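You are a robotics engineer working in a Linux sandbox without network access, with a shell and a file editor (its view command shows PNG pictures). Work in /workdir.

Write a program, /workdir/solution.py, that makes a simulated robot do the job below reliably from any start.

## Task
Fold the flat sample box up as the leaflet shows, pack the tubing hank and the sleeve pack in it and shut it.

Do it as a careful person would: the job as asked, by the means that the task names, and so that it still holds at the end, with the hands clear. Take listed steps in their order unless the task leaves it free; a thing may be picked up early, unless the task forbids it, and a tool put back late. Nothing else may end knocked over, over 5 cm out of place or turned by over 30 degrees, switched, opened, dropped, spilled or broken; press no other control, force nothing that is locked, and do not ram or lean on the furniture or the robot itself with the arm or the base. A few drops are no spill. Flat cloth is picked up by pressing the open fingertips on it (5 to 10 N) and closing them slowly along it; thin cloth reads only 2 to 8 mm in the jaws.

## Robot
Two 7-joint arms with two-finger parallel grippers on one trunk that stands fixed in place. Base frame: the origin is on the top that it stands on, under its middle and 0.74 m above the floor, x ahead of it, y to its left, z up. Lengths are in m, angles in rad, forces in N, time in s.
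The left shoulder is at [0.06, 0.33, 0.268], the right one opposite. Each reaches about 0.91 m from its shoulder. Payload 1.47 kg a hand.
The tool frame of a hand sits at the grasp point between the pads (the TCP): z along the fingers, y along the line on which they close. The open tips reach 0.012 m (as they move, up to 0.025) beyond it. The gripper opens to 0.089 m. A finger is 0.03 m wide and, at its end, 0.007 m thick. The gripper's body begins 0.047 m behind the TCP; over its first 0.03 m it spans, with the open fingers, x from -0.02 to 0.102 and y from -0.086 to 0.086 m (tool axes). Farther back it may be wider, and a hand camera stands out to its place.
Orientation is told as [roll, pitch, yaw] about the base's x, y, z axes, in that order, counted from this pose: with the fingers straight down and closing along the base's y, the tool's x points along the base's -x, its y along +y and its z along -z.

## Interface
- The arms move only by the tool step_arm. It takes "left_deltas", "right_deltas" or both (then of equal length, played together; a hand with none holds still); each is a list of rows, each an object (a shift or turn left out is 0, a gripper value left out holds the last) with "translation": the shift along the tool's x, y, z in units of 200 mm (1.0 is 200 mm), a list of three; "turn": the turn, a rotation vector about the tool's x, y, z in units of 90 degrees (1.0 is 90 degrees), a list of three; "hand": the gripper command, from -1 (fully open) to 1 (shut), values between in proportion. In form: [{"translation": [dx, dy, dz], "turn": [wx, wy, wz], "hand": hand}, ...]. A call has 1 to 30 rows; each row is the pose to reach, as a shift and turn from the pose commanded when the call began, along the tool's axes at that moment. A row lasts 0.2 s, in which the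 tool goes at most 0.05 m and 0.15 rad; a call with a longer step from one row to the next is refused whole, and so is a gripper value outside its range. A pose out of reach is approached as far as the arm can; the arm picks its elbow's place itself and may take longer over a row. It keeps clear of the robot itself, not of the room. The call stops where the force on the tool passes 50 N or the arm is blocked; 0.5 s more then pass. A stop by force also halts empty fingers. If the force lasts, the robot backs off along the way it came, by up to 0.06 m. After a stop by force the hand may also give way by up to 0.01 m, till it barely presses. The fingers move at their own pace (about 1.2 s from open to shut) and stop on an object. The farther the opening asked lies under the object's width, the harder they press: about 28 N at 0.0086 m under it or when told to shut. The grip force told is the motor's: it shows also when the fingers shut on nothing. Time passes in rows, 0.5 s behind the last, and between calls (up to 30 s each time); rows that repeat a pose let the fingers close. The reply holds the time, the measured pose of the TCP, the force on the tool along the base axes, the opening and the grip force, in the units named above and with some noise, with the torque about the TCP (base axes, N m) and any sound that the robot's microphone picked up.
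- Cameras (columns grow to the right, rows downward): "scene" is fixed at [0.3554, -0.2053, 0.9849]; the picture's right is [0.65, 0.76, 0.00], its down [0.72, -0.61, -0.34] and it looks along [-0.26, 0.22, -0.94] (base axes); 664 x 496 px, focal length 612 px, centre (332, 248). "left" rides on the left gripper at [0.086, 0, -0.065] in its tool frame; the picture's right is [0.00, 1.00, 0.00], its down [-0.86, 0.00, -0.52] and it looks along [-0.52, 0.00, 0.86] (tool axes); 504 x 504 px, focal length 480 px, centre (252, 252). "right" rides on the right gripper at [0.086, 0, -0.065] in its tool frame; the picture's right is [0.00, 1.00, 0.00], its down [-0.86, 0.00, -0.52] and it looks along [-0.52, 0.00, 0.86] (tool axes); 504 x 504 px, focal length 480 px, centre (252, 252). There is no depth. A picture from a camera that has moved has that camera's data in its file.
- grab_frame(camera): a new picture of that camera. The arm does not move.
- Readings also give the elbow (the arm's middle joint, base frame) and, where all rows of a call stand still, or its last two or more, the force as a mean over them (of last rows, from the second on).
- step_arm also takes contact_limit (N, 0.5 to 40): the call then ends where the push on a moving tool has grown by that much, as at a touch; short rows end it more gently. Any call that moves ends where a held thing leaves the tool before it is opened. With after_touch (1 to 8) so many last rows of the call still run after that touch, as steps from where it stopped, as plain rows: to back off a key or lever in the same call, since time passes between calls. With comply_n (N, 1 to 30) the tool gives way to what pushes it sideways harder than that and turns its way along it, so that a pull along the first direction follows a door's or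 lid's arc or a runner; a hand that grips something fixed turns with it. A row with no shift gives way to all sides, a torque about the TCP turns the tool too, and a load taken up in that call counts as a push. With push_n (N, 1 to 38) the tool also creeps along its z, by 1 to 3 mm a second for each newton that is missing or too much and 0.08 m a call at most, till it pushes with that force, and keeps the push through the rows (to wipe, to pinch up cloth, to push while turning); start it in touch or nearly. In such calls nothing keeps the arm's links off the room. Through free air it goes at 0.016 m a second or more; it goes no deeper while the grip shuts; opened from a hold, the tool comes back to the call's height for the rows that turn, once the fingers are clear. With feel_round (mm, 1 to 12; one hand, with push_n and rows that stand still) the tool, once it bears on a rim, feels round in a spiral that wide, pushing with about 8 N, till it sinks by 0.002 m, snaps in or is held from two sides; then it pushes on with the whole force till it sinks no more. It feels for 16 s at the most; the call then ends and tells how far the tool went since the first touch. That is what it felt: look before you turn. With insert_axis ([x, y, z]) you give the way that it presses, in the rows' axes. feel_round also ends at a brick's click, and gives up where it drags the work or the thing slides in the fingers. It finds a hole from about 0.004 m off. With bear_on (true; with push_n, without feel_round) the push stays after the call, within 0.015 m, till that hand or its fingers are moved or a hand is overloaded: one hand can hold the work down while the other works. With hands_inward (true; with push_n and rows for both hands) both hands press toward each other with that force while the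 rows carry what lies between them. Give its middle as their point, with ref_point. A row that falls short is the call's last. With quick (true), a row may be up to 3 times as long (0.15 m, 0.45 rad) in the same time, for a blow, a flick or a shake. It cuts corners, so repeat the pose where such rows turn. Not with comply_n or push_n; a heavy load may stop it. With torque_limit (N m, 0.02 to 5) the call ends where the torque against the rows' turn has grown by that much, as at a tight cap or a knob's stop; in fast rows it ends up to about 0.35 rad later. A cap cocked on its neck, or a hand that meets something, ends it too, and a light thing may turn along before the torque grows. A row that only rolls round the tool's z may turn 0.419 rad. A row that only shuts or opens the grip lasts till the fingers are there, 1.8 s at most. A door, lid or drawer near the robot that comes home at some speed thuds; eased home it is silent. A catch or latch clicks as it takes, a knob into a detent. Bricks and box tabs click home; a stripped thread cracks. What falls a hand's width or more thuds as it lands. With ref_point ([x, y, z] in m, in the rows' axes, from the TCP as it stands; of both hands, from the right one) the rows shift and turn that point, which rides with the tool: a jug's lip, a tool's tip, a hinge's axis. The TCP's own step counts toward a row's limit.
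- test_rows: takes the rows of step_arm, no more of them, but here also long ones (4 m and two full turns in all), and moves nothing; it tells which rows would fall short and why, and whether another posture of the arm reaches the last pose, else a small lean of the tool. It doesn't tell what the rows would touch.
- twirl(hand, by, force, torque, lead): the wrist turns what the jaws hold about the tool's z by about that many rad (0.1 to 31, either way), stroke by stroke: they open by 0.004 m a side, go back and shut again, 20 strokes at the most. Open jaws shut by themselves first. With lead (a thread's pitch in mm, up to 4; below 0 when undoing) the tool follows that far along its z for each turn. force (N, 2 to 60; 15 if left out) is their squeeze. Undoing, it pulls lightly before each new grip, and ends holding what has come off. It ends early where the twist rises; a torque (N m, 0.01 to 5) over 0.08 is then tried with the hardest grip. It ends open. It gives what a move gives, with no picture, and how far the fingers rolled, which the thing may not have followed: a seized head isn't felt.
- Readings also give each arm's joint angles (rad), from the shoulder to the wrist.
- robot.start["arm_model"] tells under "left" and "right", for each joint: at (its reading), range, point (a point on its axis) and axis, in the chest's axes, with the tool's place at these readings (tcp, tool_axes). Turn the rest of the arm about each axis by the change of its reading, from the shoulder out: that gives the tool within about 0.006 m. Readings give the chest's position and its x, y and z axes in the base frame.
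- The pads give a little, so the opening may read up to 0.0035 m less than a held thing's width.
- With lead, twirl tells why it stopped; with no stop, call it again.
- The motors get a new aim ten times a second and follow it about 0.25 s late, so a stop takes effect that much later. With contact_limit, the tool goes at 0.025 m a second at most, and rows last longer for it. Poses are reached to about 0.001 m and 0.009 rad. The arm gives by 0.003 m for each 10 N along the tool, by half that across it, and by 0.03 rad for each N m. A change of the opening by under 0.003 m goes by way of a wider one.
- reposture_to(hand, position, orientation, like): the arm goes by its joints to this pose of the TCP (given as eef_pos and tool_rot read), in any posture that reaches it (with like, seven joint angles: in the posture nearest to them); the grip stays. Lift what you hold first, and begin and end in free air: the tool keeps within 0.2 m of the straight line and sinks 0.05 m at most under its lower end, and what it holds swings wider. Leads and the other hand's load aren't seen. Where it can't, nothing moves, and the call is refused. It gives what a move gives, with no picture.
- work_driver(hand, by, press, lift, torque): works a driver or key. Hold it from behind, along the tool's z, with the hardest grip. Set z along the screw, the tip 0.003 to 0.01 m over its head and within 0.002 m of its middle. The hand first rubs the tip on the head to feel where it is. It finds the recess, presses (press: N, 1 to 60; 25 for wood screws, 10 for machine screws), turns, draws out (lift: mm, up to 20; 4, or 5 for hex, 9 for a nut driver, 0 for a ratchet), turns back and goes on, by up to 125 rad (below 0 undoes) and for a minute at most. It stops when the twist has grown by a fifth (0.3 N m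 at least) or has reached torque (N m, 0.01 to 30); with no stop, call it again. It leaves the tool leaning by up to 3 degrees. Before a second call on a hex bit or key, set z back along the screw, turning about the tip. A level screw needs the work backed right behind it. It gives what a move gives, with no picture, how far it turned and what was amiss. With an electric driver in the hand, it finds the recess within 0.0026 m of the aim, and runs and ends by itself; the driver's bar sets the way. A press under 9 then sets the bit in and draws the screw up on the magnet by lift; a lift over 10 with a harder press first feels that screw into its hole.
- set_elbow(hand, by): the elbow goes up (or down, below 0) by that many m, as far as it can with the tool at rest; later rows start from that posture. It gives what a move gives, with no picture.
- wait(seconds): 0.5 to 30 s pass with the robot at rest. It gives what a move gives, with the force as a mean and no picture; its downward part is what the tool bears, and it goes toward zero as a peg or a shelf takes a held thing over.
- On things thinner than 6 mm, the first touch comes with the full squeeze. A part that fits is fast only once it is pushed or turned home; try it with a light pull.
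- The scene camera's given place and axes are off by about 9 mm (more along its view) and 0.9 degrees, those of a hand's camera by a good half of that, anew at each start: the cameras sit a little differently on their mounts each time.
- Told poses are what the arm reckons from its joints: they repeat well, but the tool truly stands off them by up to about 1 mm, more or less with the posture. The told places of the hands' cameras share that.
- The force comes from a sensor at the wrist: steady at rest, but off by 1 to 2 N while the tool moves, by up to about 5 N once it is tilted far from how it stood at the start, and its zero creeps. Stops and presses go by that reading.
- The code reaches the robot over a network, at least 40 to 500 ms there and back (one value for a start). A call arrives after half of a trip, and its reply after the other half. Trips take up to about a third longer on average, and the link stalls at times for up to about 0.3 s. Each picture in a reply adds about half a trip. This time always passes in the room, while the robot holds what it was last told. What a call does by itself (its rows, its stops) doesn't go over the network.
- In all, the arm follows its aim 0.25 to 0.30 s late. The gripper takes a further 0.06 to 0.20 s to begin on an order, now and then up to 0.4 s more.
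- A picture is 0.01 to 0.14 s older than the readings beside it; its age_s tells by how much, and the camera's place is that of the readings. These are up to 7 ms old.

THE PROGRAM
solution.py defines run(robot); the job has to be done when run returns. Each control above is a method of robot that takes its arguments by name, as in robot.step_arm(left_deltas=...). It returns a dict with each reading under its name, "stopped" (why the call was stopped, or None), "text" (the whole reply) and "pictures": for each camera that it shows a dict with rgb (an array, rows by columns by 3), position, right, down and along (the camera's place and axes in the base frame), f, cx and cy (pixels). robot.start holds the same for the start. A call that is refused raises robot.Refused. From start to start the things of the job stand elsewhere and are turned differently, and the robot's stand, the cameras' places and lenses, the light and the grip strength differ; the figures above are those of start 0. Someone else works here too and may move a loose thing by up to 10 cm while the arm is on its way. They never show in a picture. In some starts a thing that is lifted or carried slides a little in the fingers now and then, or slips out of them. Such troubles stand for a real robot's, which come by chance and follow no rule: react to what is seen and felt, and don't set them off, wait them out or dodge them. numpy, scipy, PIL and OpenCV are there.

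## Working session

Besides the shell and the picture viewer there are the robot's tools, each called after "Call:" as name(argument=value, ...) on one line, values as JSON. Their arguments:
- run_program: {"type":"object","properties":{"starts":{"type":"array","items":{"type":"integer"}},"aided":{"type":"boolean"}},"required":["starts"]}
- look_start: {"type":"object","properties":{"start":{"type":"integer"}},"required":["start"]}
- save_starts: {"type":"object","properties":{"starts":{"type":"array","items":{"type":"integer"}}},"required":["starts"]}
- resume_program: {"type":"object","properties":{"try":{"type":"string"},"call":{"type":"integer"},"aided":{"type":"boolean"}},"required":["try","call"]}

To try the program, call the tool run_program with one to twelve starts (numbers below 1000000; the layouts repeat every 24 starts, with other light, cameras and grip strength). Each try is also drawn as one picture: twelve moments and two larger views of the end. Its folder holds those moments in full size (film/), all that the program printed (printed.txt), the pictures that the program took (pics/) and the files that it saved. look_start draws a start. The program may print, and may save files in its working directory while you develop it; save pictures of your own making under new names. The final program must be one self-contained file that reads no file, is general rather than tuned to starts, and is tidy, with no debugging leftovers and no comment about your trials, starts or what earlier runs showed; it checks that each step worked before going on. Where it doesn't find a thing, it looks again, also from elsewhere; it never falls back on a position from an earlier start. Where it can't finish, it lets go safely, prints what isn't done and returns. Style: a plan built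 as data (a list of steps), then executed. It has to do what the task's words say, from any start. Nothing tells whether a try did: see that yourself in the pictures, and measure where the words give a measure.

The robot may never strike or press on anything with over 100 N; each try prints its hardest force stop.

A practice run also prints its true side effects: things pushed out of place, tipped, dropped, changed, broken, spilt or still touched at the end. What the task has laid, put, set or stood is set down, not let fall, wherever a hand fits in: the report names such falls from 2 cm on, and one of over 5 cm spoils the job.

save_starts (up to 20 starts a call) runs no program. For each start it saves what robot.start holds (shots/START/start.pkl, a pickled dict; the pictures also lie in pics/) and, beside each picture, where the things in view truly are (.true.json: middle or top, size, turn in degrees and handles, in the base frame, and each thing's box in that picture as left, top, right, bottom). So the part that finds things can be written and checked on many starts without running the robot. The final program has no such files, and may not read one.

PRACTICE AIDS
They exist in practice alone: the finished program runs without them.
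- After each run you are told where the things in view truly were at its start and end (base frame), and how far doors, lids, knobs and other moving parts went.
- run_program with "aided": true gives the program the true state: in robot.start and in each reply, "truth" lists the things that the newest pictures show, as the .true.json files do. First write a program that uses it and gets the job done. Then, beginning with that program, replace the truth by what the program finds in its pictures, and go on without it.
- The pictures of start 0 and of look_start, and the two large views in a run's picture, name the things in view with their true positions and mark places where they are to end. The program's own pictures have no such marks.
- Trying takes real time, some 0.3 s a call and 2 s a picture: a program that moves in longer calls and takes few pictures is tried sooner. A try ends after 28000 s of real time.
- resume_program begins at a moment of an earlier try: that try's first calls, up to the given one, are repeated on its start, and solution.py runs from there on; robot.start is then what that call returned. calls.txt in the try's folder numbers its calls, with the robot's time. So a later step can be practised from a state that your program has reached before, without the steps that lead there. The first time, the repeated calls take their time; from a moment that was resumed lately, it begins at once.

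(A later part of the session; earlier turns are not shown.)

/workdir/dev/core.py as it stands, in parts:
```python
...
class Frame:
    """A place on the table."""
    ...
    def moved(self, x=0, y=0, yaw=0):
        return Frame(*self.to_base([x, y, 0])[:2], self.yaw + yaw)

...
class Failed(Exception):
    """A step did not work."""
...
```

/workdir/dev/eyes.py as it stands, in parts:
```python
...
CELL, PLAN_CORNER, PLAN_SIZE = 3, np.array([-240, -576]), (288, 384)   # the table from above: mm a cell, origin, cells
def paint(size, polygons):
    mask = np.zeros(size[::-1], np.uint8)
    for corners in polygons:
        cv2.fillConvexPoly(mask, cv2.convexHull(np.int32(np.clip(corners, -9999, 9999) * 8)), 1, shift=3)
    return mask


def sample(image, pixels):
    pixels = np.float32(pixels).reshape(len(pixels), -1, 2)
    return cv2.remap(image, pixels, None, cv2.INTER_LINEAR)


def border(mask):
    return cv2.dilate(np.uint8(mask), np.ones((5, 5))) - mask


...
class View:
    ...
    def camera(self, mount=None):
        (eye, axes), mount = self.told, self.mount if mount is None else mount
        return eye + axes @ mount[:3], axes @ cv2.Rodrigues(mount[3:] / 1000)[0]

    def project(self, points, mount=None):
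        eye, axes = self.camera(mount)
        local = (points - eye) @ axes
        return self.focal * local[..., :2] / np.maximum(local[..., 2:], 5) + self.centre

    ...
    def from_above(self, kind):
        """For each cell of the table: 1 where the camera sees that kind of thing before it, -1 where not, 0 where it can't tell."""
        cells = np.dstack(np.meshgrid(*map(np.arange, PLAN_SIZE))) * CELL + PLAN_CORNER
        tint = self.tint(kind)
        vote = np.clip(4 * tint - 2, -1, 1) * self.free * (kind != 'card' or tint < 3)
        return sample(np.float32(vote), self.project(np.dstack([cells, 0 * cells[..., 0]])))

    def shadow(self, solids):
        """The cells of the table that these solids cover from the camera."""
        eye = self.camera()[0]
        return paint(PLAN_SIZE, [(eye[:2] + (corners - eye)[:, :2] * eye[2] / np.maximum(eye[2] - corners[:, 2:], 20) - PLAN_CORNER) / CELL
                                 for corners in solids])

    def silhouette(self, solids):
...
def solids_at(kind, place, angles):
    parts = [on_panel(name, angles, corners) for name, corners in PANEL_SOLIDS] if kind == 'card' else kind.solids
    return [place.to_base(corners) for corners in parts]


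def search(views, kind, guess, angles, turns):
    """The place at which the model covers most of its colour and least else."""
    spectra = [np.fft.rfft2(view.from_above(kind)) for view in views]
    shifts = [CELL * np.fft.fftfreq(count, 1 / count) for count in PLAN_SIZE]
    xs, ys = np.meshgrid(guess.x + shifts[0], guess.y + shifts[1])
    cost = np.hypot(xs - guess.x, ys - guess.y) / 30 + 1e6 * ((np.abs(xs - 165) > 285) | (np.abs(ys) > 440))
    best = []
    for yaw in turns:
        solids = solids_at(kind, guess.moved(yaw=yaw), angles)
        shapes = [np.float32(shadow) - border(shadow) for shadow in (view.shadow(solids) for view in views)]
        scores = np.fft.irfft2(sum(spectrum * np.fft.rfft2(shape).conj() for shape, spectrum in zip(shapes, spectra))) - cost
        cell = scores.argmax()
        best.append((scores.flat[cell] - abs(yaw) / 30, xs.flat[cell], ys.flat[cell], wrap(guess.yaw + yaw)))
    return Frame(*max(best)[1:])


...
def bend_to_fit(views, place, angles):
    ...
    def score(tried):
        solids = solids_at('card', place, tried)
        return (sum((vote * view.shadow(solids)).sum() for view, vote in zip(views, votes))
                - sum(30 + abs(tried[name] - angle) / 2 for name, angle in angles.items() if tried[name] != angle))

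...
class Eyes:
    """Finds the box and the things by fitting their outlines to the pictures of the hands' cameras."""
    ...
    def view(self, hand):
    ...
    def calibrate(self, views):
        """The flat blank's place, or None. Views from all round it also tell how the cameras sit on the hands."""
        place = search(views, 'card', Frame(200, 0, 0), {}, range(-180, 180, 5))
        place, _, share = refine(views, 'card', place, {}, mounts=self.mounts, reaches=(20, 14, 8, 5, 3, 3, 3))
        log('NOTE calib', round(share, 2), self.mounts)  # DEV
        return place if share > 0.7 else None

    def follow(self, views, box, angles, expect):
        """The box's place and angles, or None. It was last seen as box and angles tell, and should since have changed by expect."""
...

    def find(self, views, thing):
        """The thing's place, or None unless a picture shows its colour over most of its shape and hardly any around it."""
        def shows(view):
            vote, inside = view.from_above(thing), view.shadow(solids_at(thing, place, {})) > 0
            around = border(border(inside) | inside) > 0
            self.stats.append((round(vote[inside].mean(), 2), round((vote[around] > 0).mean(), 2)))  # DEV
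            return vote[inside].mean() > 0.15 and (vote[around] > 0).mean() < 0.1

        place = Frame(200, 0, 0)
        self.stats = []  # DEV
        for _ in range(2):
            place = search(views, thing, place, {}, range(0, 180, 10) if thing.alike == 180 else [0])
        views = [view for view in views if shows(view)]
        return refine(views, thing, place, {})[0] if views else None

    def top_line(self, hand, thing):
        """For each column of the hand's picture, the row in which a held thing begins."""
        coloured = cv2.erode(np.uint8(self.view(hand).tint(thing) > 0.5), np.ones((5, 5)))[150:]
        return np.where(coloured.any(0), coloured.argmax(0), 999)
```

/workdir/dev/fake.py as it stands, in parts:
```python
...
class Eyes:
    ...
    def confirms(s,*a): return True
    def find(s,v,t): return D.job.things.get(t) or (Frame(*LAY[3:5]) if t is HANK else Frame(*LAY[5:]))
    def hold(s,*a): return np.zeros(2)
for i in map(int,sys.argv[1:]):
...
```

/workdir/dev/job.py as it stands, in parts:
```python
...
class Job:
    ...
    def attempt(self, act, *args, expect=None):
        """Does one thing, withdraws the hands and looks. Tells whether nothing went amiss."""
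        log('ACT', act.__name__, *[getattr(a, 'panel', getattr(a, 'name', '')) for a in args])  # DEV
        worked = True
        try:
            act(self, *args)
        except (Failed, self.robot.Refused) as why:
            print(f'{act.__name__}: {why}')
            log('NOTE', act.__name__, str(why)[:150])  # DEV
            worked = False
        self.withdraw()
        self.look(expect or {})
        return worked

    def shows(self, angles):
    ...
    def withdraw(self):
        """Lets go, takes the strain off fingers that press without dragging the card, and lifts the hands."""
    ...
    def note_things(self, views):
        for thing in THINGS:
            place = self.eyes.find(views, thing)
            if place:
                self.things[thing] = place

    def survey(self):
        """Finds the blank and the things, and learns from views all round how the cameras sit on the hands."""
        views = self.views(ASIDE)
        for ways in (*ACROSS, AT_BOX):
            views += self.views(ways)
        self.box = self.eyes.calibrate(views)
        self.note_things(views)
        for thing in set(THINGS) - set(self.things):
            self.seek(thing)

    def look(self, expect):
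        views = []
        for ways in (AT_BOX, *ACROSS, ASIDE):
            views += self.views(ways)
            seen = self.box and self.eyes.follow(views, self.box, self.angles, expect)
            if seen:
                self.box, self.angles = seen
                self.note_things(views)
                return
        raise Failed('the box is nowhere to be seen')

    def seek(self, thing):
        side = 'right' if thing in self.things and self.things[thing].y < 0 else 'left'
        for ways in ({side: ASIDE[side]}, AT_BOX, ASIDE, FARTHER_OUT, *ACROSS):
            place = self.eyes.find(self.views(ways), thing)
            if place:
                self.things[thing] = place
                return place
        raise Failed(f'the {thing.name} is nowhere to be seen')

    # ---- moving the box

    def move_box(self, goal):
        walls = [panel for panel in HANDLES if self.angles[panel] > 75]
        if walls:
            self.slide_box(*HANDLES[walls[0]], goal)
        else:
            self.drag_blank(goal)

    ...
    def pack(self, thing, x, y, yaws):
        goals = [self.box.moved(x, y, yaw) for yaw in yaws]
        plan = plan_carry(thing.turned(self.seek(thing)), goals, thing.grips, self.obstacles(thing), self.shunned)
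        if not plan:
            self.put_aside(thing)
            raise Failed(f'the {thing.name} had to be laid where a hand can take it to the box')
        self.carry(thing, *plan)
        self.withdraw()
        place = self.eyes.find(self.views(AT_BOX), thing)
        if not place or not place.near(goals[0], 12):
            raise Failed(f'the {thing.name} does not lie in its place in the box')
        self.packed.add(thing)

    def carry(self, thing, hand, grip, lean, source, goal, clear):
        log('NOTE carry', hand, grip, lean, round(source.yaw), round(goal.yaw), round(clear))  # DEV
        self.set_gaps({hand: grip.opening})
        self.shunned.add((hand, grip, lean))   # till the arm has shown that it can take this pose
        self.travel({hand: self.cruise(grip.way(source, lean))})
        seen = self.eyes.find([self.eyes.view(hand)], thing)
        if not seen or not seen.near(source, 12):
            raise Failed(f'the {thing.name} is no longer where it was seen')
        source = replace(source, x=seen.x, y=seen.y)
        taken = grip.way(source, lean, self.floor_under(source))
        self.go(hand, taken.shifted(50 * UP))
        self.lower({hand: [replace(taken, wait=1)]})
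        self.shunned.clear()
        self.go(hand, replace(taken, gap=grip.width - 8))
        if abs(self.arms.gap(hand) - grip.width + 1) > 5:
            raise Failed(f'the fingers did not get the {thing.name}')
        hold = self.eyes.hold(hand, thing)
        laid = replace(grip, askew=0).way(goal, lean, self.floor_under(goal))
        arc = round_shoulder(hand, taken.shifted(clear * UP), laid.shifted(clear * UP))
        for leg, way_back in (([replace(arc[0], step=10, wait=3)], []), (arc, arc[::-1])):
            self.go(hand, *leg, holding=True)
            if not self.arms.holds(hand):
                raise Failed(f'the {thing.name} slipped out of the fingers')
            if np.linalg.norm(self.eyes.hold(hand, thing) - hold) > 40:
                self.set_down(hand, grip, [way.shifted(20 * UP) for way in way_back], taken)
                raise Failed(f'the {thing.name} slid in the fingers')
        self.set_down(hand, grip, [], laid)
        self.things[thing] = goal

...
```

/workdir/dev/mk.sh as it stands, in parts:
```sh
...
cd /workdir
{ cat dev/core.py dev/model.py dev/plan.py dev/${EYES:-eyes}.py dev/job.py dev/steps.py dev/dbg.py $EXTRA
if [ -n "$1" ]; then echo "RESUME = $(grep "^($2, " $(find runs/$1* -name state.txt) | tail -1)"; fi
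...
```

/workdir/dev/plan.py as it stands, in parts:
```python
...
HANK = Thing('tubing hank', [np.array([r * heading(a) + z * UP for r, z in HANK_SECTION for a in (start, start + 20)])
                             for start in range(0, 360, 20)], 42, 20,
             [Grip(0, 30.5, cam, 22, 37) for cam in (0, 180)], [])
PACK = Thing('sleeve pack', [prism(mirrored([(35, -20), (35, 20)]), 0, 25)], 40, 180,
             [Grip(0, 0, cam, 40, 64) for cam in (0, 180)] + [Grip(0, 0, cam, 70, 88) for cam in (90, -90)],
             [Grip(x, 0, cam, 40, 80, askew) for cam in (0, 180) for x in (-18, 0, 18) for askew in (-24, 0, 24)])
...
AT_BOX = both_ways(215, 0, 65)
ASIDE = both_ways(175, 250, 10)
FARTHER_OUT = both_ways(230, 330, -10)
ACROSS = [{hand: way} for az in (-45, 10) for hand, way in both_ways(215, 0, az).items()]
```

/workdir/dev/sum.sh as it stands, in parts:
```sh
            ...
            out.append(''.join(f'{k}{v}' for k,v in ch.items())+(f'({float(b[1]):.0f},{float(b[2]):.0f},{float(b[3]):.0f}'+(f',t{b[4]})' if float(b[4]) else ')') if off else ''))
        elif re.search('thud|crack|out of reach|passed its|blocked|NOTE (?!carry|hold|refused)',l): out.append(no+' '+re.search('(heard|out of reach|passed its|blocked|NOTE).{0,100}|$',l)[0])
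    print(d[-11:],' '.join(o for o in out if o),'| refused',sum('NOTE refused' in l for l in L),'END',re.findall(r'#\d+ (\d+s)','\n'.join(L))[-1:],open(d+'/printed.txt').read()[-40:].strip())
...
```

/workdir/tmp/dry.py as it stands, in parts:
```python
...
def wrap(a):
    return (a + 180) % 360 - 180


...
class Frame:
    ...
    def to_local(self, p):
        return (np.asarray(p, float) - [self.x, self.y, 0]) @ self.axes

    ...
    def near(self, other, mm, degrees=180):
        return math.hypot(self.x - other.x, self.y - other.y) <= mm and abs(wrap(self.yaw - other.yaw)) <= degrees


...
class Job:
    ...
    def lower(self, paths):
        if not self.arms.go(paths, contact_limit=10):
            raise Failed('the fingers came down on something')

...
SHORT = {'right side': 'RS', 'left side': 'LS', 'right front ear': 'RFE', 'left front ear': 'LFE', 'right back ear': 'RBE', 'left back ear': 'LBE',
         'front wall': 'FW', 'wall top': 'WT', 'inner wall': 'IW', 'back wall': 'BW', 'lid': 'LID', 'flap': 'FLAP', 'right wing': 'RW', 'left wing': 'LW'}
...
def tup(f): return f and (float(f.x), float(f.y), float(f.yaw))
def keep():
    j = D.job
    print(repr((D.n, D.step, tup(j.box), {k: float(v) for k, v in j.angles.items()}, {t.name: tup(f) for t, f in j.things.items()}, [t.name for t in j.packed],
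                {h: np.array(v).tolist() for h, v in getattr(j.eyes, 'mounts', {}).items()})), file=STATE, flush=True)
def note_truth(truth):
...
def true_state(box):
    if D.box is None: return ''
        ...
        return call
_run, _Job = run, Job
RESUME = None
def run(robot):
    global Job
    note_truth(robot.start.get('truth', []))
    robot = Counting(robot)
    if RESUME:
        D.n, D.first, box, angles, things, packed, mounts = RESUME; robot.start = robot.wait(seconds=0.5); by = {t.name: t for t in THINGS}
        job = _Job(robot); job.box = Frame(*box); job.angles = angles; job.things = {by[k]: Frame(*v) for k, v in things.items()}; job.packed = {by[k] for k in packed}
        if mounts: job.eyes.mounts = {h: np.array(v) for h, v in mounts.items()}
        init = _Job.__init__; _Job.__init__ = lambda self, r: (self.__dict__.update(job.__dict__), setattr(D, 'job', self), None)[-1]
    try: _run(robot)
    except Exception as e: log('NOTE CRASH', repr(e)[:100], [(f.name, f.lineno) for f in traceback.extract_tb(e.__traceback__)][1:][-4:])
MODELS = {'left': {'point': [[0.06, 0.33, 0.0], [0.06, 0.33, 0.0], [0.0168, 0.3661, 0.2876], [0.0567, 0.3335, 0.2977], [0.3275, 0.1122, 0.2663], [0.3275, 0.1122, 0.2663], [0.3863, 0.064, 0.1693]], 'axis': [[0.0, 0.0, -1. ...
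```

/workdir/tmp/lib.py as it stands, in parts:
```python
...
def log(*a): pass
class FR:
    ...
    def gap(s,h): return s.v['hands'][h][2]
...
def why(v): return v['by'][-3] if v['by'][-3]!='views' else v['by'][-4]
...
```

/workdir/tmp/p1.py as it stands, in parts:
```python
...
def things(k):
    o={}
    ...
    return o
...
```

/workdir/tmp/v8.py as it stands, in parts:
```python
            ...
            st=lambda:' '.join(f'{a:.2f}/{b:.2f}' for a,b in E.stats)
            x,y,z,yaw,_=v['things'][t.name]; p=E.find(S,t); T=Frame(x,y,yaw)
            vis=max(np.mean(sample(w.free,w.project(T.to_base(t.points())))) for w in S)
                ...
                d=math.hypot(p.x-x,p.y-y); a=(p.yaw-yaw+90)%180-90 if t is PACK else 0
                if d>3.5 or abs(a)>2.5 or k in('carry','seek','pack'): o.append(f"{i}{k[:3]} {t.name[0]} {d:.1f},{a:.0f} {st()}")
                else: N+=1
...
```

View /workdir/tmp/m.png

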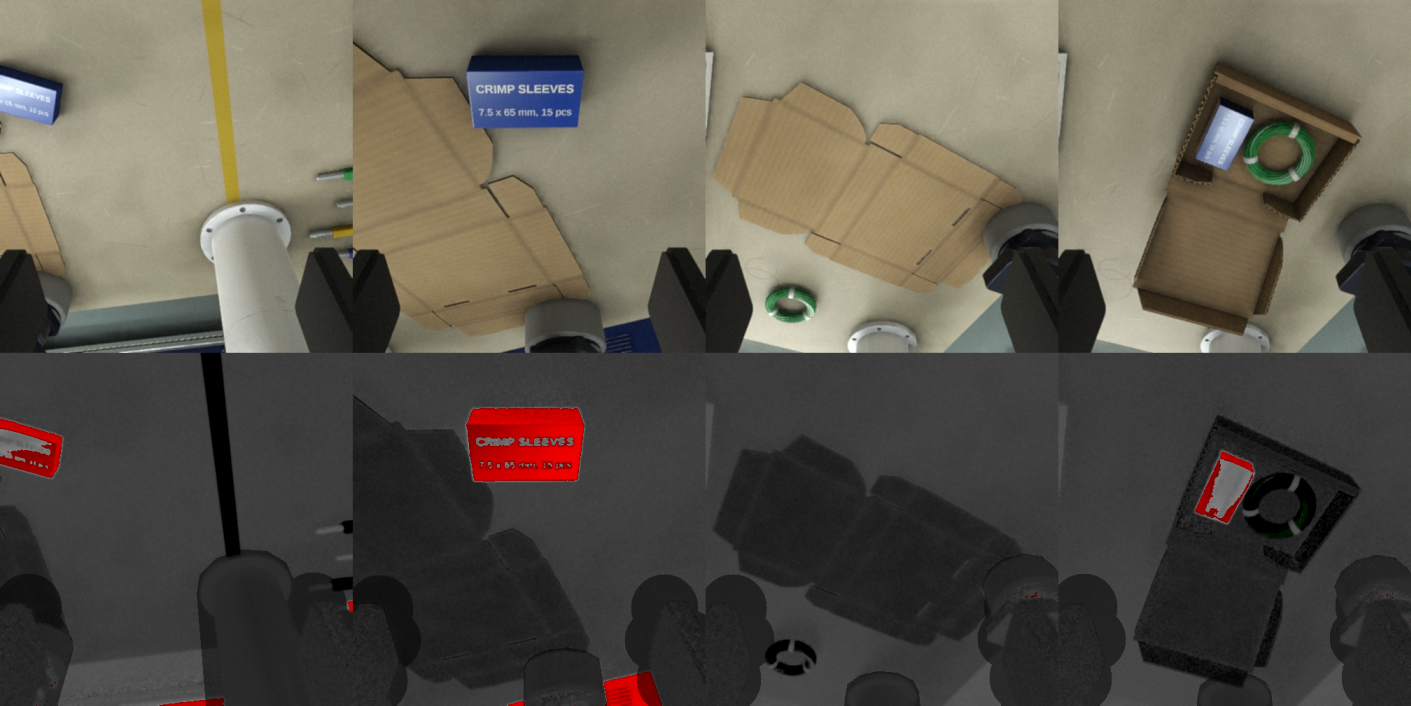

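```bash
cd /workdir; python3 - <<'P'
def sub(f, a, b):
    s=open(f).read(); assert s.count(a)==1,(f,a,s.count(a)); open(f,'w').write(s.replace(a,b))
E='dev/eyes.py'
sub(E,"def border(mask):","""def filled(kind, cells):
    \"\"\"Closes the gaps that glare, print, ties and a hole leave in a thing.\"\"\"
    return cells if kind == 'card' else cv2.morphologyEx(cells, cv2.MORPH_CLOSE, cv2.getStructuringElement(cv2.MORPH_ELLIPSE, (19, 19)))


def border(mask):""")
sub(E,"""        return sample(np.float32(vote), self.project(np.dstack([cells, 0 * cells[..., 0]])))

    def shadow(self, solids):
        \"\"\"The cells of the table that these solids cover from the camera.\"\"\"
        eye = self.camera()[0]
        return paint(PLAN_SIZE, [(eye[:2] + (corners - eye)[:, :2] * eye[2] / np.maximum(eye[2] - corners[:, 2:], 20) - PLAN_CORNER) / CELL
                                 for corners in solids])
""","""        return filled(kind, sample(np.float32(vote), self.project(np.dstack([cells, 0 * cells[..., 0]]))))

    def shadow(self, kind, solids):
        \"\"\"The cells of the table that these solids cover from the camera.\"\"\"
        eye = self.camera()[0]
        cast = [eye[:2] + (corners - eye)[:, :2] * eye[2] / np.maximum(eye[2] - corners[:, 2:], 20) for corners in solids]
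        return filled(kind, paint(PLAN_SIZE, [(corners - PLAN_CORNER) / CELL for corners in cast]))
""")
sub(E,"(view.shadow(solids) for view in views)","(view.shadow(kind, solids) for view in views)")
sub(E,"(vote * view.shadow(solids)).sum()","(vote * view.shadow('card', solids)).sum()")
sub(E,"view.shadow(solids_at(thing, place, {})) > 0","view.shadow(thing, solids_at(thing, place, {})) > 0")
sub(E,"def search(views, kind, guess, angles, turns):","def search(views, kind, guess, angles, turns, reach=500):")
sub(E,"""    cost = np.hypot(xs - guess.x, ys - guess.y) / 30 + 1e6 * ((np.abs(xs - 165) > 285) | (np.abs(ys) > 440))
""","""    away = np.hypot(xs - guess.x, ys - guess.y)
    cost = away / 30 + 1e6 * ((away > reach) | (np.abs(xs - 200) > 270) | (np.abs(ys) > 450))
""")
sub(E,"    def find(self, views, thing):","    def find(self, views, thing, last=None):")
sub(E,"""        place = Frame(200, 0, 0)
        self.stats = []  # DEV
        for _ in range(2):
            place = search(views, thing, place, {}, range(0, 180, 10) if thing.alike == 180 else [0])
""","""        place = Frame(last.x, last.y, 0) if last else Frame(200, 0, 0)
        self.stats = []  # DEV
        for reach in (140 if last else 500, 40):
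            place = search(views, thing, place, {}, range(0, 180, 10) if thing.alike == 180 else [0], reach)
""")
sub(E,"vote[inside].mean() > 0.15","vote[inside].mean() > 0.5")
sub('tmp/v8.py',"p=E.find(S,t); T=Frame(x,y,yaw)","T=Frame(x,y,yaw); p=E.find(S,t,None if i==7 else T.moved(60,-50,0))")
sub('tmp/v8.py',"if d>3.5 or abs(a)>2.5 or k in('carry','seek','pack')","if d>3.5 or abs(a)>2.5 or max(a for a,b in E.stats)<.7")
J='dev/job.py'
sub(J,"            place = self.eyes.find(views, thing)\n","            place = self.eyes.find(views, thing, self.things.get(thing))\n")
s=open(J).read()
a=s.index('    def seek('); b=s.index('    # ---- moving the box')
s=s[:a]+'''    def seek(self, thing):
        """Looks for a thing near where it was last seen, from one place after another, and at last for it anywhere."""
        last, views, place = self.things.get(thing), [], None
        side = 'right' if last and last.y < 0 else 'left'
        for ways in ({side: ASIDE[side]}, AT_BOX, ASIDE, FARTHER_OUT, *ACROSS):
            if not place:
                views += self.views(ways)
                place = last and self.eyes.find(views[-len(ways):], thing, last)
        place = place or self.eyes.find(views, thing)
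        if not place:
            raise Failed(f'the {thing.name} is nowhere to be seen')
        self.things[thing] = place
        return place

'''+s[b:]
open(J,'w').write(s)
sub(J,"self.eyes.find(self.views(AT_BOX), thing)","self.eyes.find(self.views(AT_BOX), thing, goals[0])")
sub(J,"self.eyes.find([self.eyes.view(hand)], thing)","self.eyes.find([self.eyes.view(hand)], thing, source)")
sub(J,"        hold = self.eyes.hold(hand, thing)\n","        line = self.eyes.top_line(hand, thing)\n")
sub(J,"            if np.linalg.norm(self.eyes.hold(hand, thing) - hold) > 40:","            if self.eyes.shift_of(hand, thing, line) > 30:")
sub(J,"""        self.box = self.eyes.calibrate(views)
""","""        self.box = self.eyes.calibrate(views)
        if not self.box:
            raise Failed('the blank is nowhere to be seen')
""")
sub(J,"""        self.withdraw()
        self.look(expect or {})
""","""        self.withdraw()
        if self.box:
            self.look(expect or {})
""")
sub(J,"seen = self.box and self.eyes.follow(views, self.box, self.angles, expect)","seen = self.eyes.follow(views, self.box, self.angles, expect)")
sub(E,"""        place = search(views, 'card', Frame(200, 0, 0), {}, range(-180, 180, 5))
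""","""        for mount in self.mounts.values():
            mount[:] = 0
        place = search(views, 'card', Frame(200, 0, 0), {}, range(-180, 180, 5))
""")
open(E,'a').write('''
    def shift_of(self, hand, thing, line):
        """By how many pixels a held thing has moved since it showed that top line."""
        shifts = np.abs(self.top_line(hand, thing) - line)[line < 999]
        log('NOTE hold', len(shifts), len(shifts) and np.percentile(shifts, (10, 50, 90)), round(self.arms.gap(hand), 1))  # DEV
        return np.median(shifts) if len(shifts) else 0
''')
P
cat >> tmp/v8.py <<'P'
    H=[v for v in V if why(v) in('carry',) and v['by'][-2]!='view' or v['by'][-3]=='hold']
    for i,v in enumerate(V):
        if v['by'][-3]=='hold' and V[i-1]['by'][-3]!='hold':
            t=HANK if v['hands'][v['hand']][2]<30 else PACK; E.robot.v=v; l=E.top_line(v['hand'],t); o=[]
            for u in V[i+1:i+3]:
                if u['by'][-3]=='hold': E.robot.v=u; o.append(E.shift_of(v['hand'],t,l))
            print('   hold',t.name,(l<999).sum(),o)
P
(python3 tmp/v8.py 12 5 7 > tmp/a.txt & python3 tmp/v8.py 17 18 10 > tmp/b.txt; wait); cat tmp/a.txt tmp/b.txt | cut -c1-900
```

```text
12 19 ok; 16loo s MISS 0.00/0.00 0.48/0.00 v0.5 | 28loo s MISS 0.00/0.00 0.44/0.00 v0.5 | 40loo s 1.8,-0 0.00/0.00 0.52/0.00 | 52loo s MISS 0.00/0.00 0.45/0.00 v0.5 | 64loo s 2.2,-0 0.00/0.00 0.51/0.00 | 74pac s MISS 0.00/0.00 0.29/0.01 v0.6 | 76loo s MISS 0.00/0.00 0.29/0.00 v0.6
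   hold sleeve pack 400 [np.float64(0.0), np.float64(0.0)]
   hold tubing hank 274 [np.float64(0.0), np.float64(0.0)]
   hold sleeve pack 403 [np.float64(1.0), np.float64(1.0)]
5 14 ok; 
   hold sleeve pack 346 [np.float64(0.0), np.float64(1.0)]
7 11 ok; 16loo s 4.0,-0 0.00/0.00 0.83/0.00 | 40loo s 3.6,1 0.00/0.00 0.83/0.00 | 52loo s 3.8,0 0.00/0.00 0.83/0.00
   hold sleeve pack 382 [np.float64(0.0), np.float64(1.0)]
17 16 ok; 
   hold sleeve pack 220 [np.float64(0.0), np.float64(0.0)]
18 23 ok; 10see s MISS 0.50/0.00 v0.8 | 83see t 5.4,0 0.80/0.00 | 89pac s 4.8,0 0.84/0.00 0.33/0.00 | 91loo s 4.7,0 0.84/0.00 0.31/0.00
   hold sleeve pack 354 [np.float64(0.0), np.float64(0.0)]
   hold tubing hank 311 [np.float64(2.0), np.float64(1.0)]
   hold sleeve pack 354 [np.float64(1.0), np.float64(2.0)]
10 20 ok; 12loo t MISS 0.36/0.00 0.00/0.00 v0.6 | 24loo t MISS 0.33/0.00 0.00/0.00 v0.5 | 36loo t MISS 0.34/0.00 0.00/0.00 v0.6 | 48loo t MISS 0.36/0.00 0.00/0.00 v0.6
```

```bash
cd /workdir; python3 - <<'P'
def sub(f, a, b):
    s=open(f).read(); assert s.count(a)==1,(f,a,s.count(a)); open(f,'w').write(s.replace(a,b))
D='dev/dbg.py'
sub(D,"{h: np.array(v).tolist() for h, v in getattr(j.eyes, 'mounts', {}).items()}))","{h: (np.array(v).tolist(), np.array(j.eyes.table.get(h, 0)).tolist()) for h, v in getattr(j.eyes, 'mounts', {}).items()}))")
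sub(D,"if mounts: job.eyes.mounts = {h: np.array(v) for h, v in mounts.items()}","if mounts: job.eyes.mounts = {h: np.array(v[0]) for h, v in mounts.items()}; job.eyes.table = {h: np.float32(v[1]) for h, v in mounts.items()}")
sub(D,"_run, _Job = run, Job\n","""_run, _Job = run, Job
if hasattr(Eyes, 'top_line'):
    _follow, _find, _confirms = Eyes.follow, Eyes.find, Eyes.confirms
    def follow(self, views, box, angles, expect):
        r = _follow(self, views, box, angles, expect)
        if not r: log(f'#{D.n} NOTE not seen', round(self.share, 2)); return r
        est = ' '.join(f'{SHORT[k]}={v:.0f}' for k, v in sorted(r[1].items()) if abs(v) > 5)
        if D.box: log(f'#{D.n} SEE', true_state(box)); log('   EST', est.lower(), f'err {r[0].to_local([D.box.x, D.box.y, 0])[:2]} {wrap(D.box.yaw - r[0].yaw):.1f} share {self.share:.2f}')
        else: log(f'#{D.n} SEE', est, f'box={box.to_local([r[0].x, r[0].y, 0])[:2]} {wrap(r[0].yaw - box.yaw):.1f} t0'); log(f'   EST share {self.share:.2f}')
        return r
    def find(self, views, thing, last=None):
        r = _find(self, views, thing, last)
        if traceback.extract_stack()[-2].name != 'note_things' or (r and (not last or not r.near(last, 8))): log('   FIND', thing.name, r and np.array(tup(r)), D.things.get(thing.name), self.stats if not r else '')
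        return r
    def confirms(self, *a):
        r = _confirms(self, *a)
        if not r or self.wrong[0] < 0.6: log('   CONFIRM', r, *self.wrong)
        return r
    Eyes.follow, Eyes.find, Eyes.confirms = follow, find, confirms
""")
F='dev/fake.py'
sub(F,"    def find(s,v,t):","    def find(s,v,t,l=None):")
sub(F,"    def hold(s,*a): return np.zeros(2)","    def top_line(s,*a): return 0\n    def shift_of(s,*a): return 0")
sub('dev/sum.sh',"NOTE (?!carry|hold|refused)","NOTE (?!carry|hold|refused|calib)")
P
OUT=tmp/dry.py bash dev/mk.sh; python3 dev/fake.py 3 10; bash dev/mk.sh
```

```text
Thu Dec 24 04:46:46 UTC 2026
LAYOUT 3
    left (x=0, y=0, cam=90, width=70, opening=88, askew=0) 28 223 270 17
    right (x=0, y=30.5, cam=0, width=22, opening=37, askew=0) 20 0 -90 64
    left (x=0, y=0, cam=90, width=70, opening=88, askew=0) 10 270 90 150
The box is folded, packed and shut.
  fold_ears                    leeway 1 right [155. -75.   6.] hands 17 leaflet 999
  sim 637 pics 71 cpu 1
LAYOUT 10
    left (x=18, y=0, cam=0, width=40, opening=80, askew=24) 0 81 90 17
    right (x=0, y=30.5, cam=0, width=22, opening=37, askew=0) 10 0 -50 64
    left (x=0, y=0, cam=90, width=70, opening=88, askew=0) 10 270 90 150
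The box is folded, packed and shut.
  put_aside sleeve pack        leeway 8 left [ 47. 121.  19.] hands 133 leaflet 999
  fold_ears                    leeway 1 right [155. -75.   6.] hands 17 leaflet 999
  sim 647 pics 71 cpu 2
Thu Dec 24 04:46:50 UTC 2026
```

Call:
run_program(starts=[10,5,7,17,20], aided=true)

```text
start 10: the program ran to its end; ended at 419 s after 205 calls; force stops 0; side effects: none; picture: runs/076_start10/film.png
truly, at the start (base frame, m): flat sample box middle [0.175, -0.083, 0.002], turned 82.0 degrees; tubing hank middle [0.257, -0.316, 0.009], turned 44.0 degrees; flat sample box inside top [0.174, -0.083, 0.003], turned 82.0 degrees; sleeve pack middle [0.023, 0.104, 0.013], turned -99.0 degrees; flat sample box inner wall middle [0.303, -0.101, 0.002], turned to 0.0 degrees (shut 90.0, open 0.0); flat sample box wall top middle [0.281, -0.098, 0.002], turned to -0.0 degrees (shut 90.0, open 0.0); flat sample box right front ear middle [0.274, 0.005, 0.002], turned to -0.0 degrees (shut 90.0, open 0.0); flat sample box front wall middle [0.258, -0.095, 0.002], turned to -0.0 degrees (shut 90.0, open 0.0); flat sample box left front ear middle [0.245, -0.195, 0.002], turned to -0.0 degrees (shut 90.0, open 0.0); flat sample box right side middle [0.19, 0.017, 0.002], turned to 0.0 degrees (shut 90.0, open 0.0); flat sample box left side middle [0.161, -0.183, 0.002], turned to 0.0 degrees (shut 90.0, open 0.0); flat sample box right back ear middle [0.108, 0.029, 0.002], turned to 0.0 degrees (shut 90.0, open 0.0); flat sample box back wall middle [0.092, -0.071, 0.002], turned to -0.0 degrees (shut 90.0, open 0.0); flat sample box left back ear middle [0.079, -0.171, 0.002], turned to 0.0 degrees (shut 90.0,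 open 0.0)
truly, at the end (base frame, m): flat sample box middle [0.24, -0.003, 0.002], turned 38.0 degrees; tubing hank middle [0.257, -0.316, 0.009], turned 44.0 degrees; flat sample box inside top [0.239, -0.001, 0.003], turned 38.0 degrees; sleeve pack middle [0.255, 0.304, 0.013], turned -90.0 degrees; flat sample box right back ear middle [0.248, 0.083, 0.022], turned to 88.7 degrees (shut 90.0, open 0.0); flat sample box left front ear middle [0.232, -0.086, 0.022], turned to 89.4 degrees (shut 90.0, open 0.0); flat sample box right side middle [0.304, 0.049, 0.021], turned to 88.0 degrees (shut 90.0, open 0.0); flat sample box inner wall middle [0.32, -0.104, 0.002], turned to -0.0 degrees (shut 90.0, open 0.0); flat sample box wall top middle [0.306, -0.086, 0.002], turned to -0.0 degrees (shut 90.0, open 0.0); flat sample box right front ear middle [0.323, -0.014, 0.022], turned to 88.8 degrees (shut 90.0, open 0.0); flat sample box front wall middle [0.292, -0.068, 0.002], turned to 0.2 degrees (shut 90.0, open 0.0); flat sample box left side middle [0.175, -0.054, 0.021], turned to 87.0 degrees (shut 90.0, open 0.0); flat sample box right lid wing middle [0.209, 0.183, 0.002], turned to 0.0 degrees (shut 90.0, open 0.0); flat sample box back wall middle [0.188, 0.063, 0.002], turned to -0.0 degrees (shut 90.0, open 0.0); flat sample box left back ear middle [0.155, 0.008, 0.022], turned to 89.4 degrees (shut 90.0, open 0.0); flat sample box lid middle [0.139, 0.125, 0.002], turned to 0.1 degrees (shut 90.0, open 0.0)
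truly, parts that move: flat sample box inner wall turns from 90 (shut) to 0 (open) degrees: 0 at the start, 0 to 0 on the way, -0 at the end; flat sample box wall top turns from 90 (shut) to 0 (open) degrees: -0 at the start, -0 to -0 on the way, -0 at the end; flat sample box right front ear turns from 90 (shut) to 0 (open) degrees: -0 at the start, -72.6 to 143.8 on the way, 88.8 at the end; flat sample box front wall turns from 90 (shut) to 0 (open) degrees: -0 at the start, -0 to 0.2 on the way, 0.2 at the end; flat sample box left front ear turns from 90 (shut) to 0 (open) degrees: -0 at the start, -68.6 to 143.9 on the way, 89.4 at the end; flat sample box right side turns from 90 (shut) to 0 (open) degrees: 0 at the start, 0 to 158.8 on the way, 88 at the end; flat sample box left side turns from 90 (shut) to 0 (open) degrees: 0 at the start, 0 to 157.6 on the way, 87 at the end; flat sample box right back ear turns from 90 (shut) to 0 (open) degrees: 0 at the start, -72.6 to 117.2 on the way, 88.7 at the end

start 5: the program ran to its end; ended at 392 s after 183 calls; force stops 0; side effects: none; picture: runs/076_start5/film.png
truly, at the start (base frame, m): flat sample box middle [0.159, -0.019, 0.002], turned 99.0 degrees; tubing hank middle [0.196, -0.301, 0.009], turned -92.0 degrees; flat sample box inside top [0.158, -0.019, 0.003], turned 99.0 degrees; sleeve pack middle [0.106, 0.161, 0.013], turned 65.0 degrees; flat sample box inner wall middle [0.287, 0.001, 0.002], turned to 0.0 degrees (shut 90.0, open 0.0); flat sample box wall top middle [0.265, -0.002, 0.002], turned to -0.0 degrees (shut 90.0, open 0.0); flat sample box right front ear middle [0.227, 0.094, 0.002], turned to -0.0 degrees (shut 90.0, open 0.0); flat sample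 box front wall middle [0.242, -0.006, 0.002], turned to -0.0 degrees (shut 90.0, open 0.0); flat sample box left front ear middle [0.259, -0.106, 0.002], turned to -0.0 degrees (shut 90.0, open 0.0)
truly, at the end (base frame, m): flat sample box middle [0.239, -0.004, 0.002], turned 38.0 degrees; tubing hank middle [0.196, -0.301, 0.009], turned -92.0 degrees; flat sample box inside top [0.238, -0.002, 0.003], turned 38.0 degrees; sleeve pack middle [0.255, 0.305, 0.013], turned 90.0 degrees; flat sample box right back ear middle [0.249, 0.081, 0.022], turned to 89.4 degrees (shut 90.0, open 0.0); flat sample box left front ear middle [0.23, -0.088, 0.022], turned to 89.2 degrees (shut 90.0, open 0.0); flat sample box right side middle [0.304, 0.047, 0.021], turned to 87.9 degrees (shut 90.0, open 0.0); flat sample box inner wall middle [0.318, -0.106, 0.002], turned to -0.0 degrees (shut 90.0, open 0.0); flat sample box wall top middle [0.304, -0.088, 0.002], turned to -0.0 degrees (shut 90.0, open 0.0); flat sample box right front ear middle [0.322, -0.016, 0.022], turned to 89.2 degrees (shut 90.0, open 0.0); flat sample box front wall middle [0.29, -0.07, 0.002], turned to 0.0 degrees (shut 90.0, open 0.0); flat sample box left side middle [0.174, -0.054, 0.021], turned to 87.4 degrees (shut 90.0, open 0.0); flat sample box right lid wing middle [0.209, 0.182, 0.002], turned to 0.0 degrees (shut 90.0, open 0.0); flat sample box back wall middle [0.187, 0.062, 0.002], turned to 0.0 degrees (shut 90.0, open 0.0); flat sample box left back ear middle [0.154, 0.007, 0.022], turned to 89.4 degrees (shut 90.0, open 0.0); flat sample box lid middle [0.139, 0.124, 0.002], turned to 0.0 degrees (shut 90.0, open 0.0)
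truly, parts that move: flat sample box inner wall turns from 90 (shut) to 0 (open) degrees: 0 at the start, 0 to 0 on the way, -0 at the end; flat sample box wall top turns from 90 (shut) to 0 (open) degrees: -0 at the start, -0 to -0 on the way, -0 at the end; flat sample box right front ear turns from 90 (shut) to 0 (open) degrees: -0 at the start, -69.6 to 146 on the way, 89.2 at the end; flat sample box front wall turns from 90 (shut) to 0 (open) degrees: -0 at the start, -0 to 0.1 on the way, 0 at the end; flat sample box left front ear turns from 90 (shut) to 0 (open) degrees: -0 at the start, -67.7 to 144.2 on the way, 89.2 at the end; flat sample box right side turns from 90 (shut) to 0 (open) degrees: 0 at the start, -0.1 to 157.9 on the way, 87.9 at the end; flat sample box right back ear turns from 90 (shut) to 0 (open) degrees: 0 at the start, -69.5 to 116.6 on the way, 89.4 at the end; flat sample box left side turns from 90 (shut) to 0 (open) degrees: 0 at the start, 0 to 157.4 on the way, 87.4 at the end

start 7: the program ran to its end; ended at 319 s after 168 calls; force stops 0; side effects: none; picture: runs/076_start7/film.png
truly, at the start (base frame, m): flat sample box middle [0.161, -0.041, 0.002], turned 82.0 degrees; tubing hank middle [0.185, -0.273, 0.009], turned -148.0 degrees; flat sample box inside top [0.159, -0.041, 0.003], turned 82.0 degrees; sleeve pack middle [0.218, 0.22, 0.013], turned 33.0 degrees; flat sample box right front ear middle [0.26, 0.046, 0.002], turned to -0.0 degrees (shut 90.0, open 0.0); flat sample box inner wall middle [0.289, -0.06, 0.002], turned to 0.0 degrees (shut 90.0, open 0.0); flat sample box left front ear middle [0.23, -0.153, 0.002], turned to -0.0 degrees (shut 90.0, open 0.0); flat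 sample box wall top middle [0.267, -0.057, 0.002], turned to -0.0 degrees (shut 90.0, open 0.0); flat sample box front wall middle [0.244, -0.053, 0.002], turned to -0.0 degrees (shut 90.0, open 0.0); flat sample box right side middle [0.176, 0.059, 0.002], turned to 0.0 degrees (shut 90.0, open 0.0); flat sample box left side middle [0.146, -0.141, 0.002], turned to 0.0 degrees (shut 90.0, open 0.0)
truly, at the end (base frame, m): flat sample box middle [0.24, -0.003, 0.002], turned 38.0 degrees; tubing hank middle [0.185, -0.273, 0.009], turned -148.0 degrees; flat sample box inside top [0.239, -0.002, 0.003], turned 38.0 degrees; sleeve pack middle [0.254, 0.305, 0.013], turned 90.0 degrees; flat sample box right back ear middle [0.25, 0.082, 0.022], turned to 89.0 degrees (shut 90.0, open 0.0); flat sample box left front ear middle [0.231, -0.088, 0.023], turned to 89.5 degrees (shut 90.0, open 0.0); flat sample box right side middle [0.305, 0.047, 0.021], turned to 87.2 degrees (shut 90.0, open 0.0); flat sample box inner wall middle [0.32, -0.105, 0.002], turned to -0.0 degrees (shut 90.0, open 0.0); flat sample box wall top middle [0.306, -0.087, 0.002], turned to -0.0 degrees (shut 90.0, open 0.0); flat sample box right front ear middle [0.324, -0.016, 0.022], turned to 88.8 degrees (shut 90.0, open 0.0); flat sample box front wall middle [0.292, -0.069, 0.002], turned to 0.4 degrees (shut 90.0, open 0.0); flat sample box left side middle [0.175, -0.055, 0.021], turned to 86.1 degrees (shut 90.0, open 0.0); flat sample box right lid wing middle [0.21, 0.183, 0.002], turned to 0.0 degrees (shut 90.0, open 0.0); flat sample box back wall middle [0.188, 0.063, 0.002], turned to -0.2 degrees (shut 90.0, open 0.0); flat sample box left back ear middle [0.155, 0.007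, 0.022], turned to 89.5 degrees (shut 90.0, open 0.0); flat sample box lid middle [0.14, 0.124, 0.002], turned to 0.1 degrees (shut 90.0, open 0.0)
truly, parts that move: flat sample box right front ear turns from 90 (shut) to 0 (open) degrees: -0 at the start, -71.6 to 141.3 on the way, 88.8 at the end; flat sample box inner wall turns from 90 (shut) to 0 (open) degrees: 0 at the start, 0 to 0 on the way, -0 at the end; flat sample box left front ear turns from 90 (shut) to 0 (open) degrees: -0 at the start, -68.1 to 148.3 on the way, 89.5 at the end; flat sample box wall top turns from 90 (shut) to 0 (open) degrees: -0 at the start, -0 to -0 on the way, -0 at the end; flat sample box front wall turns from 90 (shut) to 0 (open) degrees: -0 at the start, -0 to 0.4 on the way, 0.4 at the end; flat sample box right side turns from 90 (shut) to 0 (open) degrees: 0 at the start, -0.1 to 158.5 on the way, 87.2 at the end; flat sample box left side turns from 90 (shut) to 0 (open) degrees: 0 at the start, 0 to 157.5 on the way, 86.1 at the end; flat sample box right back ear turns from 90 (shut) to 0 (open) degrees: 0 at the start, -71.6 to 118.4 on the way, 89 at the end

start 17: the program ran to its end; ended at 467 s after 244 calls; force stops 0; side effects: none; picture: runs/076_start17/film.png
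truly, at the start (base frame, m): flat sample box middle [0.126, 0.09, 0.002], turned -87.0 degrees; tubing hank middle [0.228, 0.33, 0.009], turned -44.0 degrees; flat sample box inside top [0.128, 0.09, 0.003], turned -87.0 degrees; sleeve pack middle [0.039, -0.151, 0.013], turned 166.0 degrees; leaflet middle [0.514, 0.07, 0.133], turned -84.0 degrees; flat sample box lid flap middle [0.362, 0.101, 0.002], turned to 0.0 degrees (shut 90.0, open 0.0); flat sample box right lid wing middle [0.295, 0.007, 0.002], turned to 0.0 degrees (shut 90.0, open 0.0); flat sample box lid middle [0.288, 0.098, 0.002], turned to -0.0 degrees (shut 90.0, open 0.0); flat sample box left lid wing middle [0.286, 0.189, 0.002], turned to 0.0 degrees (shut 90.0, open 0.0); flat sample box back wall middle [0.21, 0.094, 0.002], turned to -0.0 degrees (shut 90.0, open 0.0); flat sample box right back ear middle [0.214, -0.007, 0.002], turned to 0.0 degrees (shut 90.0, open 0.0); flat sample box left back ear middle [0.204, 0.195, 0.002], turned to 0.0 degrees (shut 90.0, open 0.0); flat sample box right side middle [0.131, -0.011, 0.002], turned to 0.0 degrees (shut 90.0, open 0.0); flat sample box left side middle [0.121, 0.191, 0.002], turned to 0.0 degrees (shut 90.0, open 0.0)
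truly, at the end (base frame, m): flat sample box middle [0.24, -0.005, 0.002], turned 38.0 degrees; tubing hank middle [0.228, 0.33, 0.009], turned -44.0 degrees; flat sample box inside top [0.239, -0.004, 0.003], turned 38.0 degrees; sleeve pack middle [0.255, -0.305, 0.013], turned 90.0 degrees; flat sample box right back ear middle [0.251, 0.08, 0.022], turned to 89.3 degrees (shut 90.0, open 0.0); flat sample box left front ear middle [0.231, -0.089, 0.022], turned to 89.5 degrees (shut 90.0, open 0.0); flat sample box right side middle [0.306, 0.045, 0.021], turned to 86.5 degrees (shut 90.0, open 0.0); flat sample box inner wall middle [0.319, -0.108, 0.002], turned to 0.2 degrees (shut 90.0, open 0.0); flat sample box wall top middle [0.305, -0.09, 0.002], turned to 0.4 degrees (shut 90.0, open 0.0); flat sample box right front ear middle [0.324, -0.018, 0.022], turned to 89.5 degrees (shut 90.0, open 0.0); flat sample box front wall middle [0.291, -0.072, 0.002], turned to 0.0 degrees (shut 90.0, open 0.0); flat sample box left side middle [0.174, -0.056, 0.021], turned to 86.3 degrees (shut 90.0, open 0.0); flat sample box right lid wing middle [0.212, 0.181, 0.002], turned to 0.2 degrees (shut 90.0, open 0.0); flat sample box back wall middle [0.189, 0.061, 0.002], turned to 0.0 degrees (shut 90.0, open 0.0); leaflet middle [0.514, 0.07, 0.133], turned -84.0 degrees; flat sample box left back ear middle [0.155, 0.006, 0.022], turned to 89.4 degrees (shut 90.0, open 0.0)
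truly, parts that move: flat sample box lid flap turns from 90 (shut) to 0 (open) degrees: 0 at the start, 0 to 0.3 on the way, 0.3 at the end; flat sample box right lid wing turns from 90 (shut) to 0 (open) degrees: 0 at the start, 0 to 0.2 on the way, 0.2 at the end; flat sample box lid turns from 90 (shut) to 0 (open) degrees: -0 at the start, -0.1 to 0.1 on the way, -0 at the end; flat sample box left lid wing turns from 90 (shut) to 0 (open) degrees: 0 at the start, -0.1 to 0.3 on the way, 0.3 at the end; flat sample box back wall turns from 90 (shut) to 0 (open) degrees: -0 at the start, -0.1 to 0.2 on the way, 0 at the end; flat sample box right back ear turns from 90 (shut) to 0 (open) degrees: 0 at the start, -70.2 to 115.5 on the way, 89.3 at the end; flat sample box left back ear turns from 90 (shut) to 0 (open) degrees: 0 at the start, -68.3 to 116.9 on the way, 89.4 at the end; flat sample box right side turns from 90 (shut) to 0 (open) degrees: 0 at the start, -0.1 to 158.1 on the way, 86.5 at the end

start 20: the program ran to its end; ended at 343 s after 183 calls; force stops 0; side effects: none; picture: runs/076_start20/film.png
truly, at the start (base frame, m): flat sample box middle [0.262, -0.065, 0.002], turned 73.0 degrees; tubing hank middle [0.229, -0.285, 0.009], turned 44.0 degrees; flat sample box inside top [0.26, -0.065, 0.003], turned 73.0 degrees; sleeve pack middle [0.313, 0.204, 0.013], turned 161.0 degrees; flat sample box right front ear middle [0.372, 0.006, 0.002], turned to -0.0 degrees (shut 90.0, open 0.0); flat sample box right side middle [0.291, 0.031, 0.002], turned to 0.0 degrees (shut 90.0, open 0.0); flat sample box inner wall middle [0.385, -0.103, 0.002], turned to 0.0 degrees (shut 90.0, open 0.0); flat sample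 box wall top middle [0.364, -0.097, 0.002], turned to -0.0 degrees (shut 90.0, open 0.0); flat sample box front wall middle [0.342, -0.09, 0.002], turned to -0.0 degrees (shut 90.0, open 0.0); flat sample box left front ear middle [0.313, -0.187, 0.002], turned to -0.0 degrees (shut 90.0, open 0.0); flat sample box right back ear middle [0.212, 0.055, 0.002], turned to 0.0 degrees (shut 90.0, open 0.0); flat sample box left side middle [0.232, -0.162, 0.002], turned to 0.0 degrees (shut 90.0, open 0.0); flat sample box back wall middle [0.181, -0.041, 0.002], turned to -0.0 degrees (shut 90.0, open 0.0); flat sample box right lid wing middle [0.13, 0.07, 0.002], turned to 0.0 degrees (shut 90.0, open 0.0); flat sample box left back ear middle [0.153, -0.138, 0.002], turned to 0.0 degrees (shut 90.0, open 0.0); flat sample box lid middle [0.106, -0.018, 0.002], turned to -0.0 degrees (shut 90.0, open 0.0)
truly, at the end (base frame, m): flat sample box middle [0.24, -0.005, 0.002], turned 38.0 degrees; tubing hank middle [0.229, -0.285, 0.009], turned 44.0 degrees; flat sample box inside top [0.239, -0.004, 0.003], turned 38.0 degrees; sleeve pack middle [0.256, 0.306, 0.013], turned -90.0 degrees; flat sample box right back ear middle [0.25, 0.08, 0.022], turned to 88.9 degrees (shut 90.0, open 0.0); flat sample box left front ear middle [0.231, -0.089, 0.023], turned to 89.4 degrees (shut 90.0, open 0.0); flat sample box right side middle [0.305, 0.046, 0.021], turned to 86.9 degrees (shut 90.0, open 0.0); flat sample box inner wall middle [0.319, -0.107, 0.002], turned to -0.0 degrees (shut 90.0, open 0.0); flat sample box wall top middle [0.305, -0.089, 0.002], turned to -0.0 degrees (shut 90.0, open 0.0); flat sample box right front ear middle [0.324, -0.018, 0.022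], turned to 89.2 degrees (shut 90.0, open 0.0); flat sample box front wall middle [0.291, -0.071, 0.002], turned to 0.1 degrees (shut 90.0, open 0.0); flat sample box left side middle [0.174, -0.056, 0.021], turned to 85.4 degrees (shut 90.0, open 0.0); flat sample box right lid wing middle [0.212, 0.181, 0.002], turned to 0.0 degrees (shut 90.0, open 0.0); flat sample box back wall middle [0.189, 0.061, 0.002], turned to 0.0 degrees (shut 90.0, open 0.0); flat sample box left back ear middle [0.155, 0.006, 0.023], turned to 89.5 degrees (shut 90.0, open 0.0); flat sample box lid middle [0.141, 0.124, 0.002], turned to 0.0 degrees (shut 90.0, open 0.0)
truly, parts that move: flat sample box right front ear turns from 90 (shut) to 0 (open) degrees: -0 at the start, -72.1 to 145.7 on the way, 89.2 at the end; flat sample box right side turns from 90 (shut) to 0 (open) degrees: 0 at the start, 0 to 158.7 on the way, 86.9 at the end; flat sample box inner wall turns from 90 (shut) to 0 (open) degrees: 0 at the start, 0 to 0 on the way, -0 at the end; flat sample box wall top turns from 90 (shut) to 0 (open) degrees: -0 at the start, -0 to -0 on the way, -0 at the end; flat sample box front wall turns from 90 (shut) to 0 (open) degrees: -0 at the start, -0 to 0.1 on the way, 0.1 at the end; flat sample box left front ear turns from 90 (shut) to 0 (open) degrees: -0 at the start, -64.2 to 143.4 on the way, 89.4 at the end; flat sample box right back ear turns from 90 (shut) to 0 (open) degrees: 0 at the start, -72.1 to 113.9 on the way, 88.9 at the end; flat sample box left side turns from 90 (shut) to 0 (open) degrees: 0 at the start, 0 to 156.4 on the way, 85.4 at the end
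```

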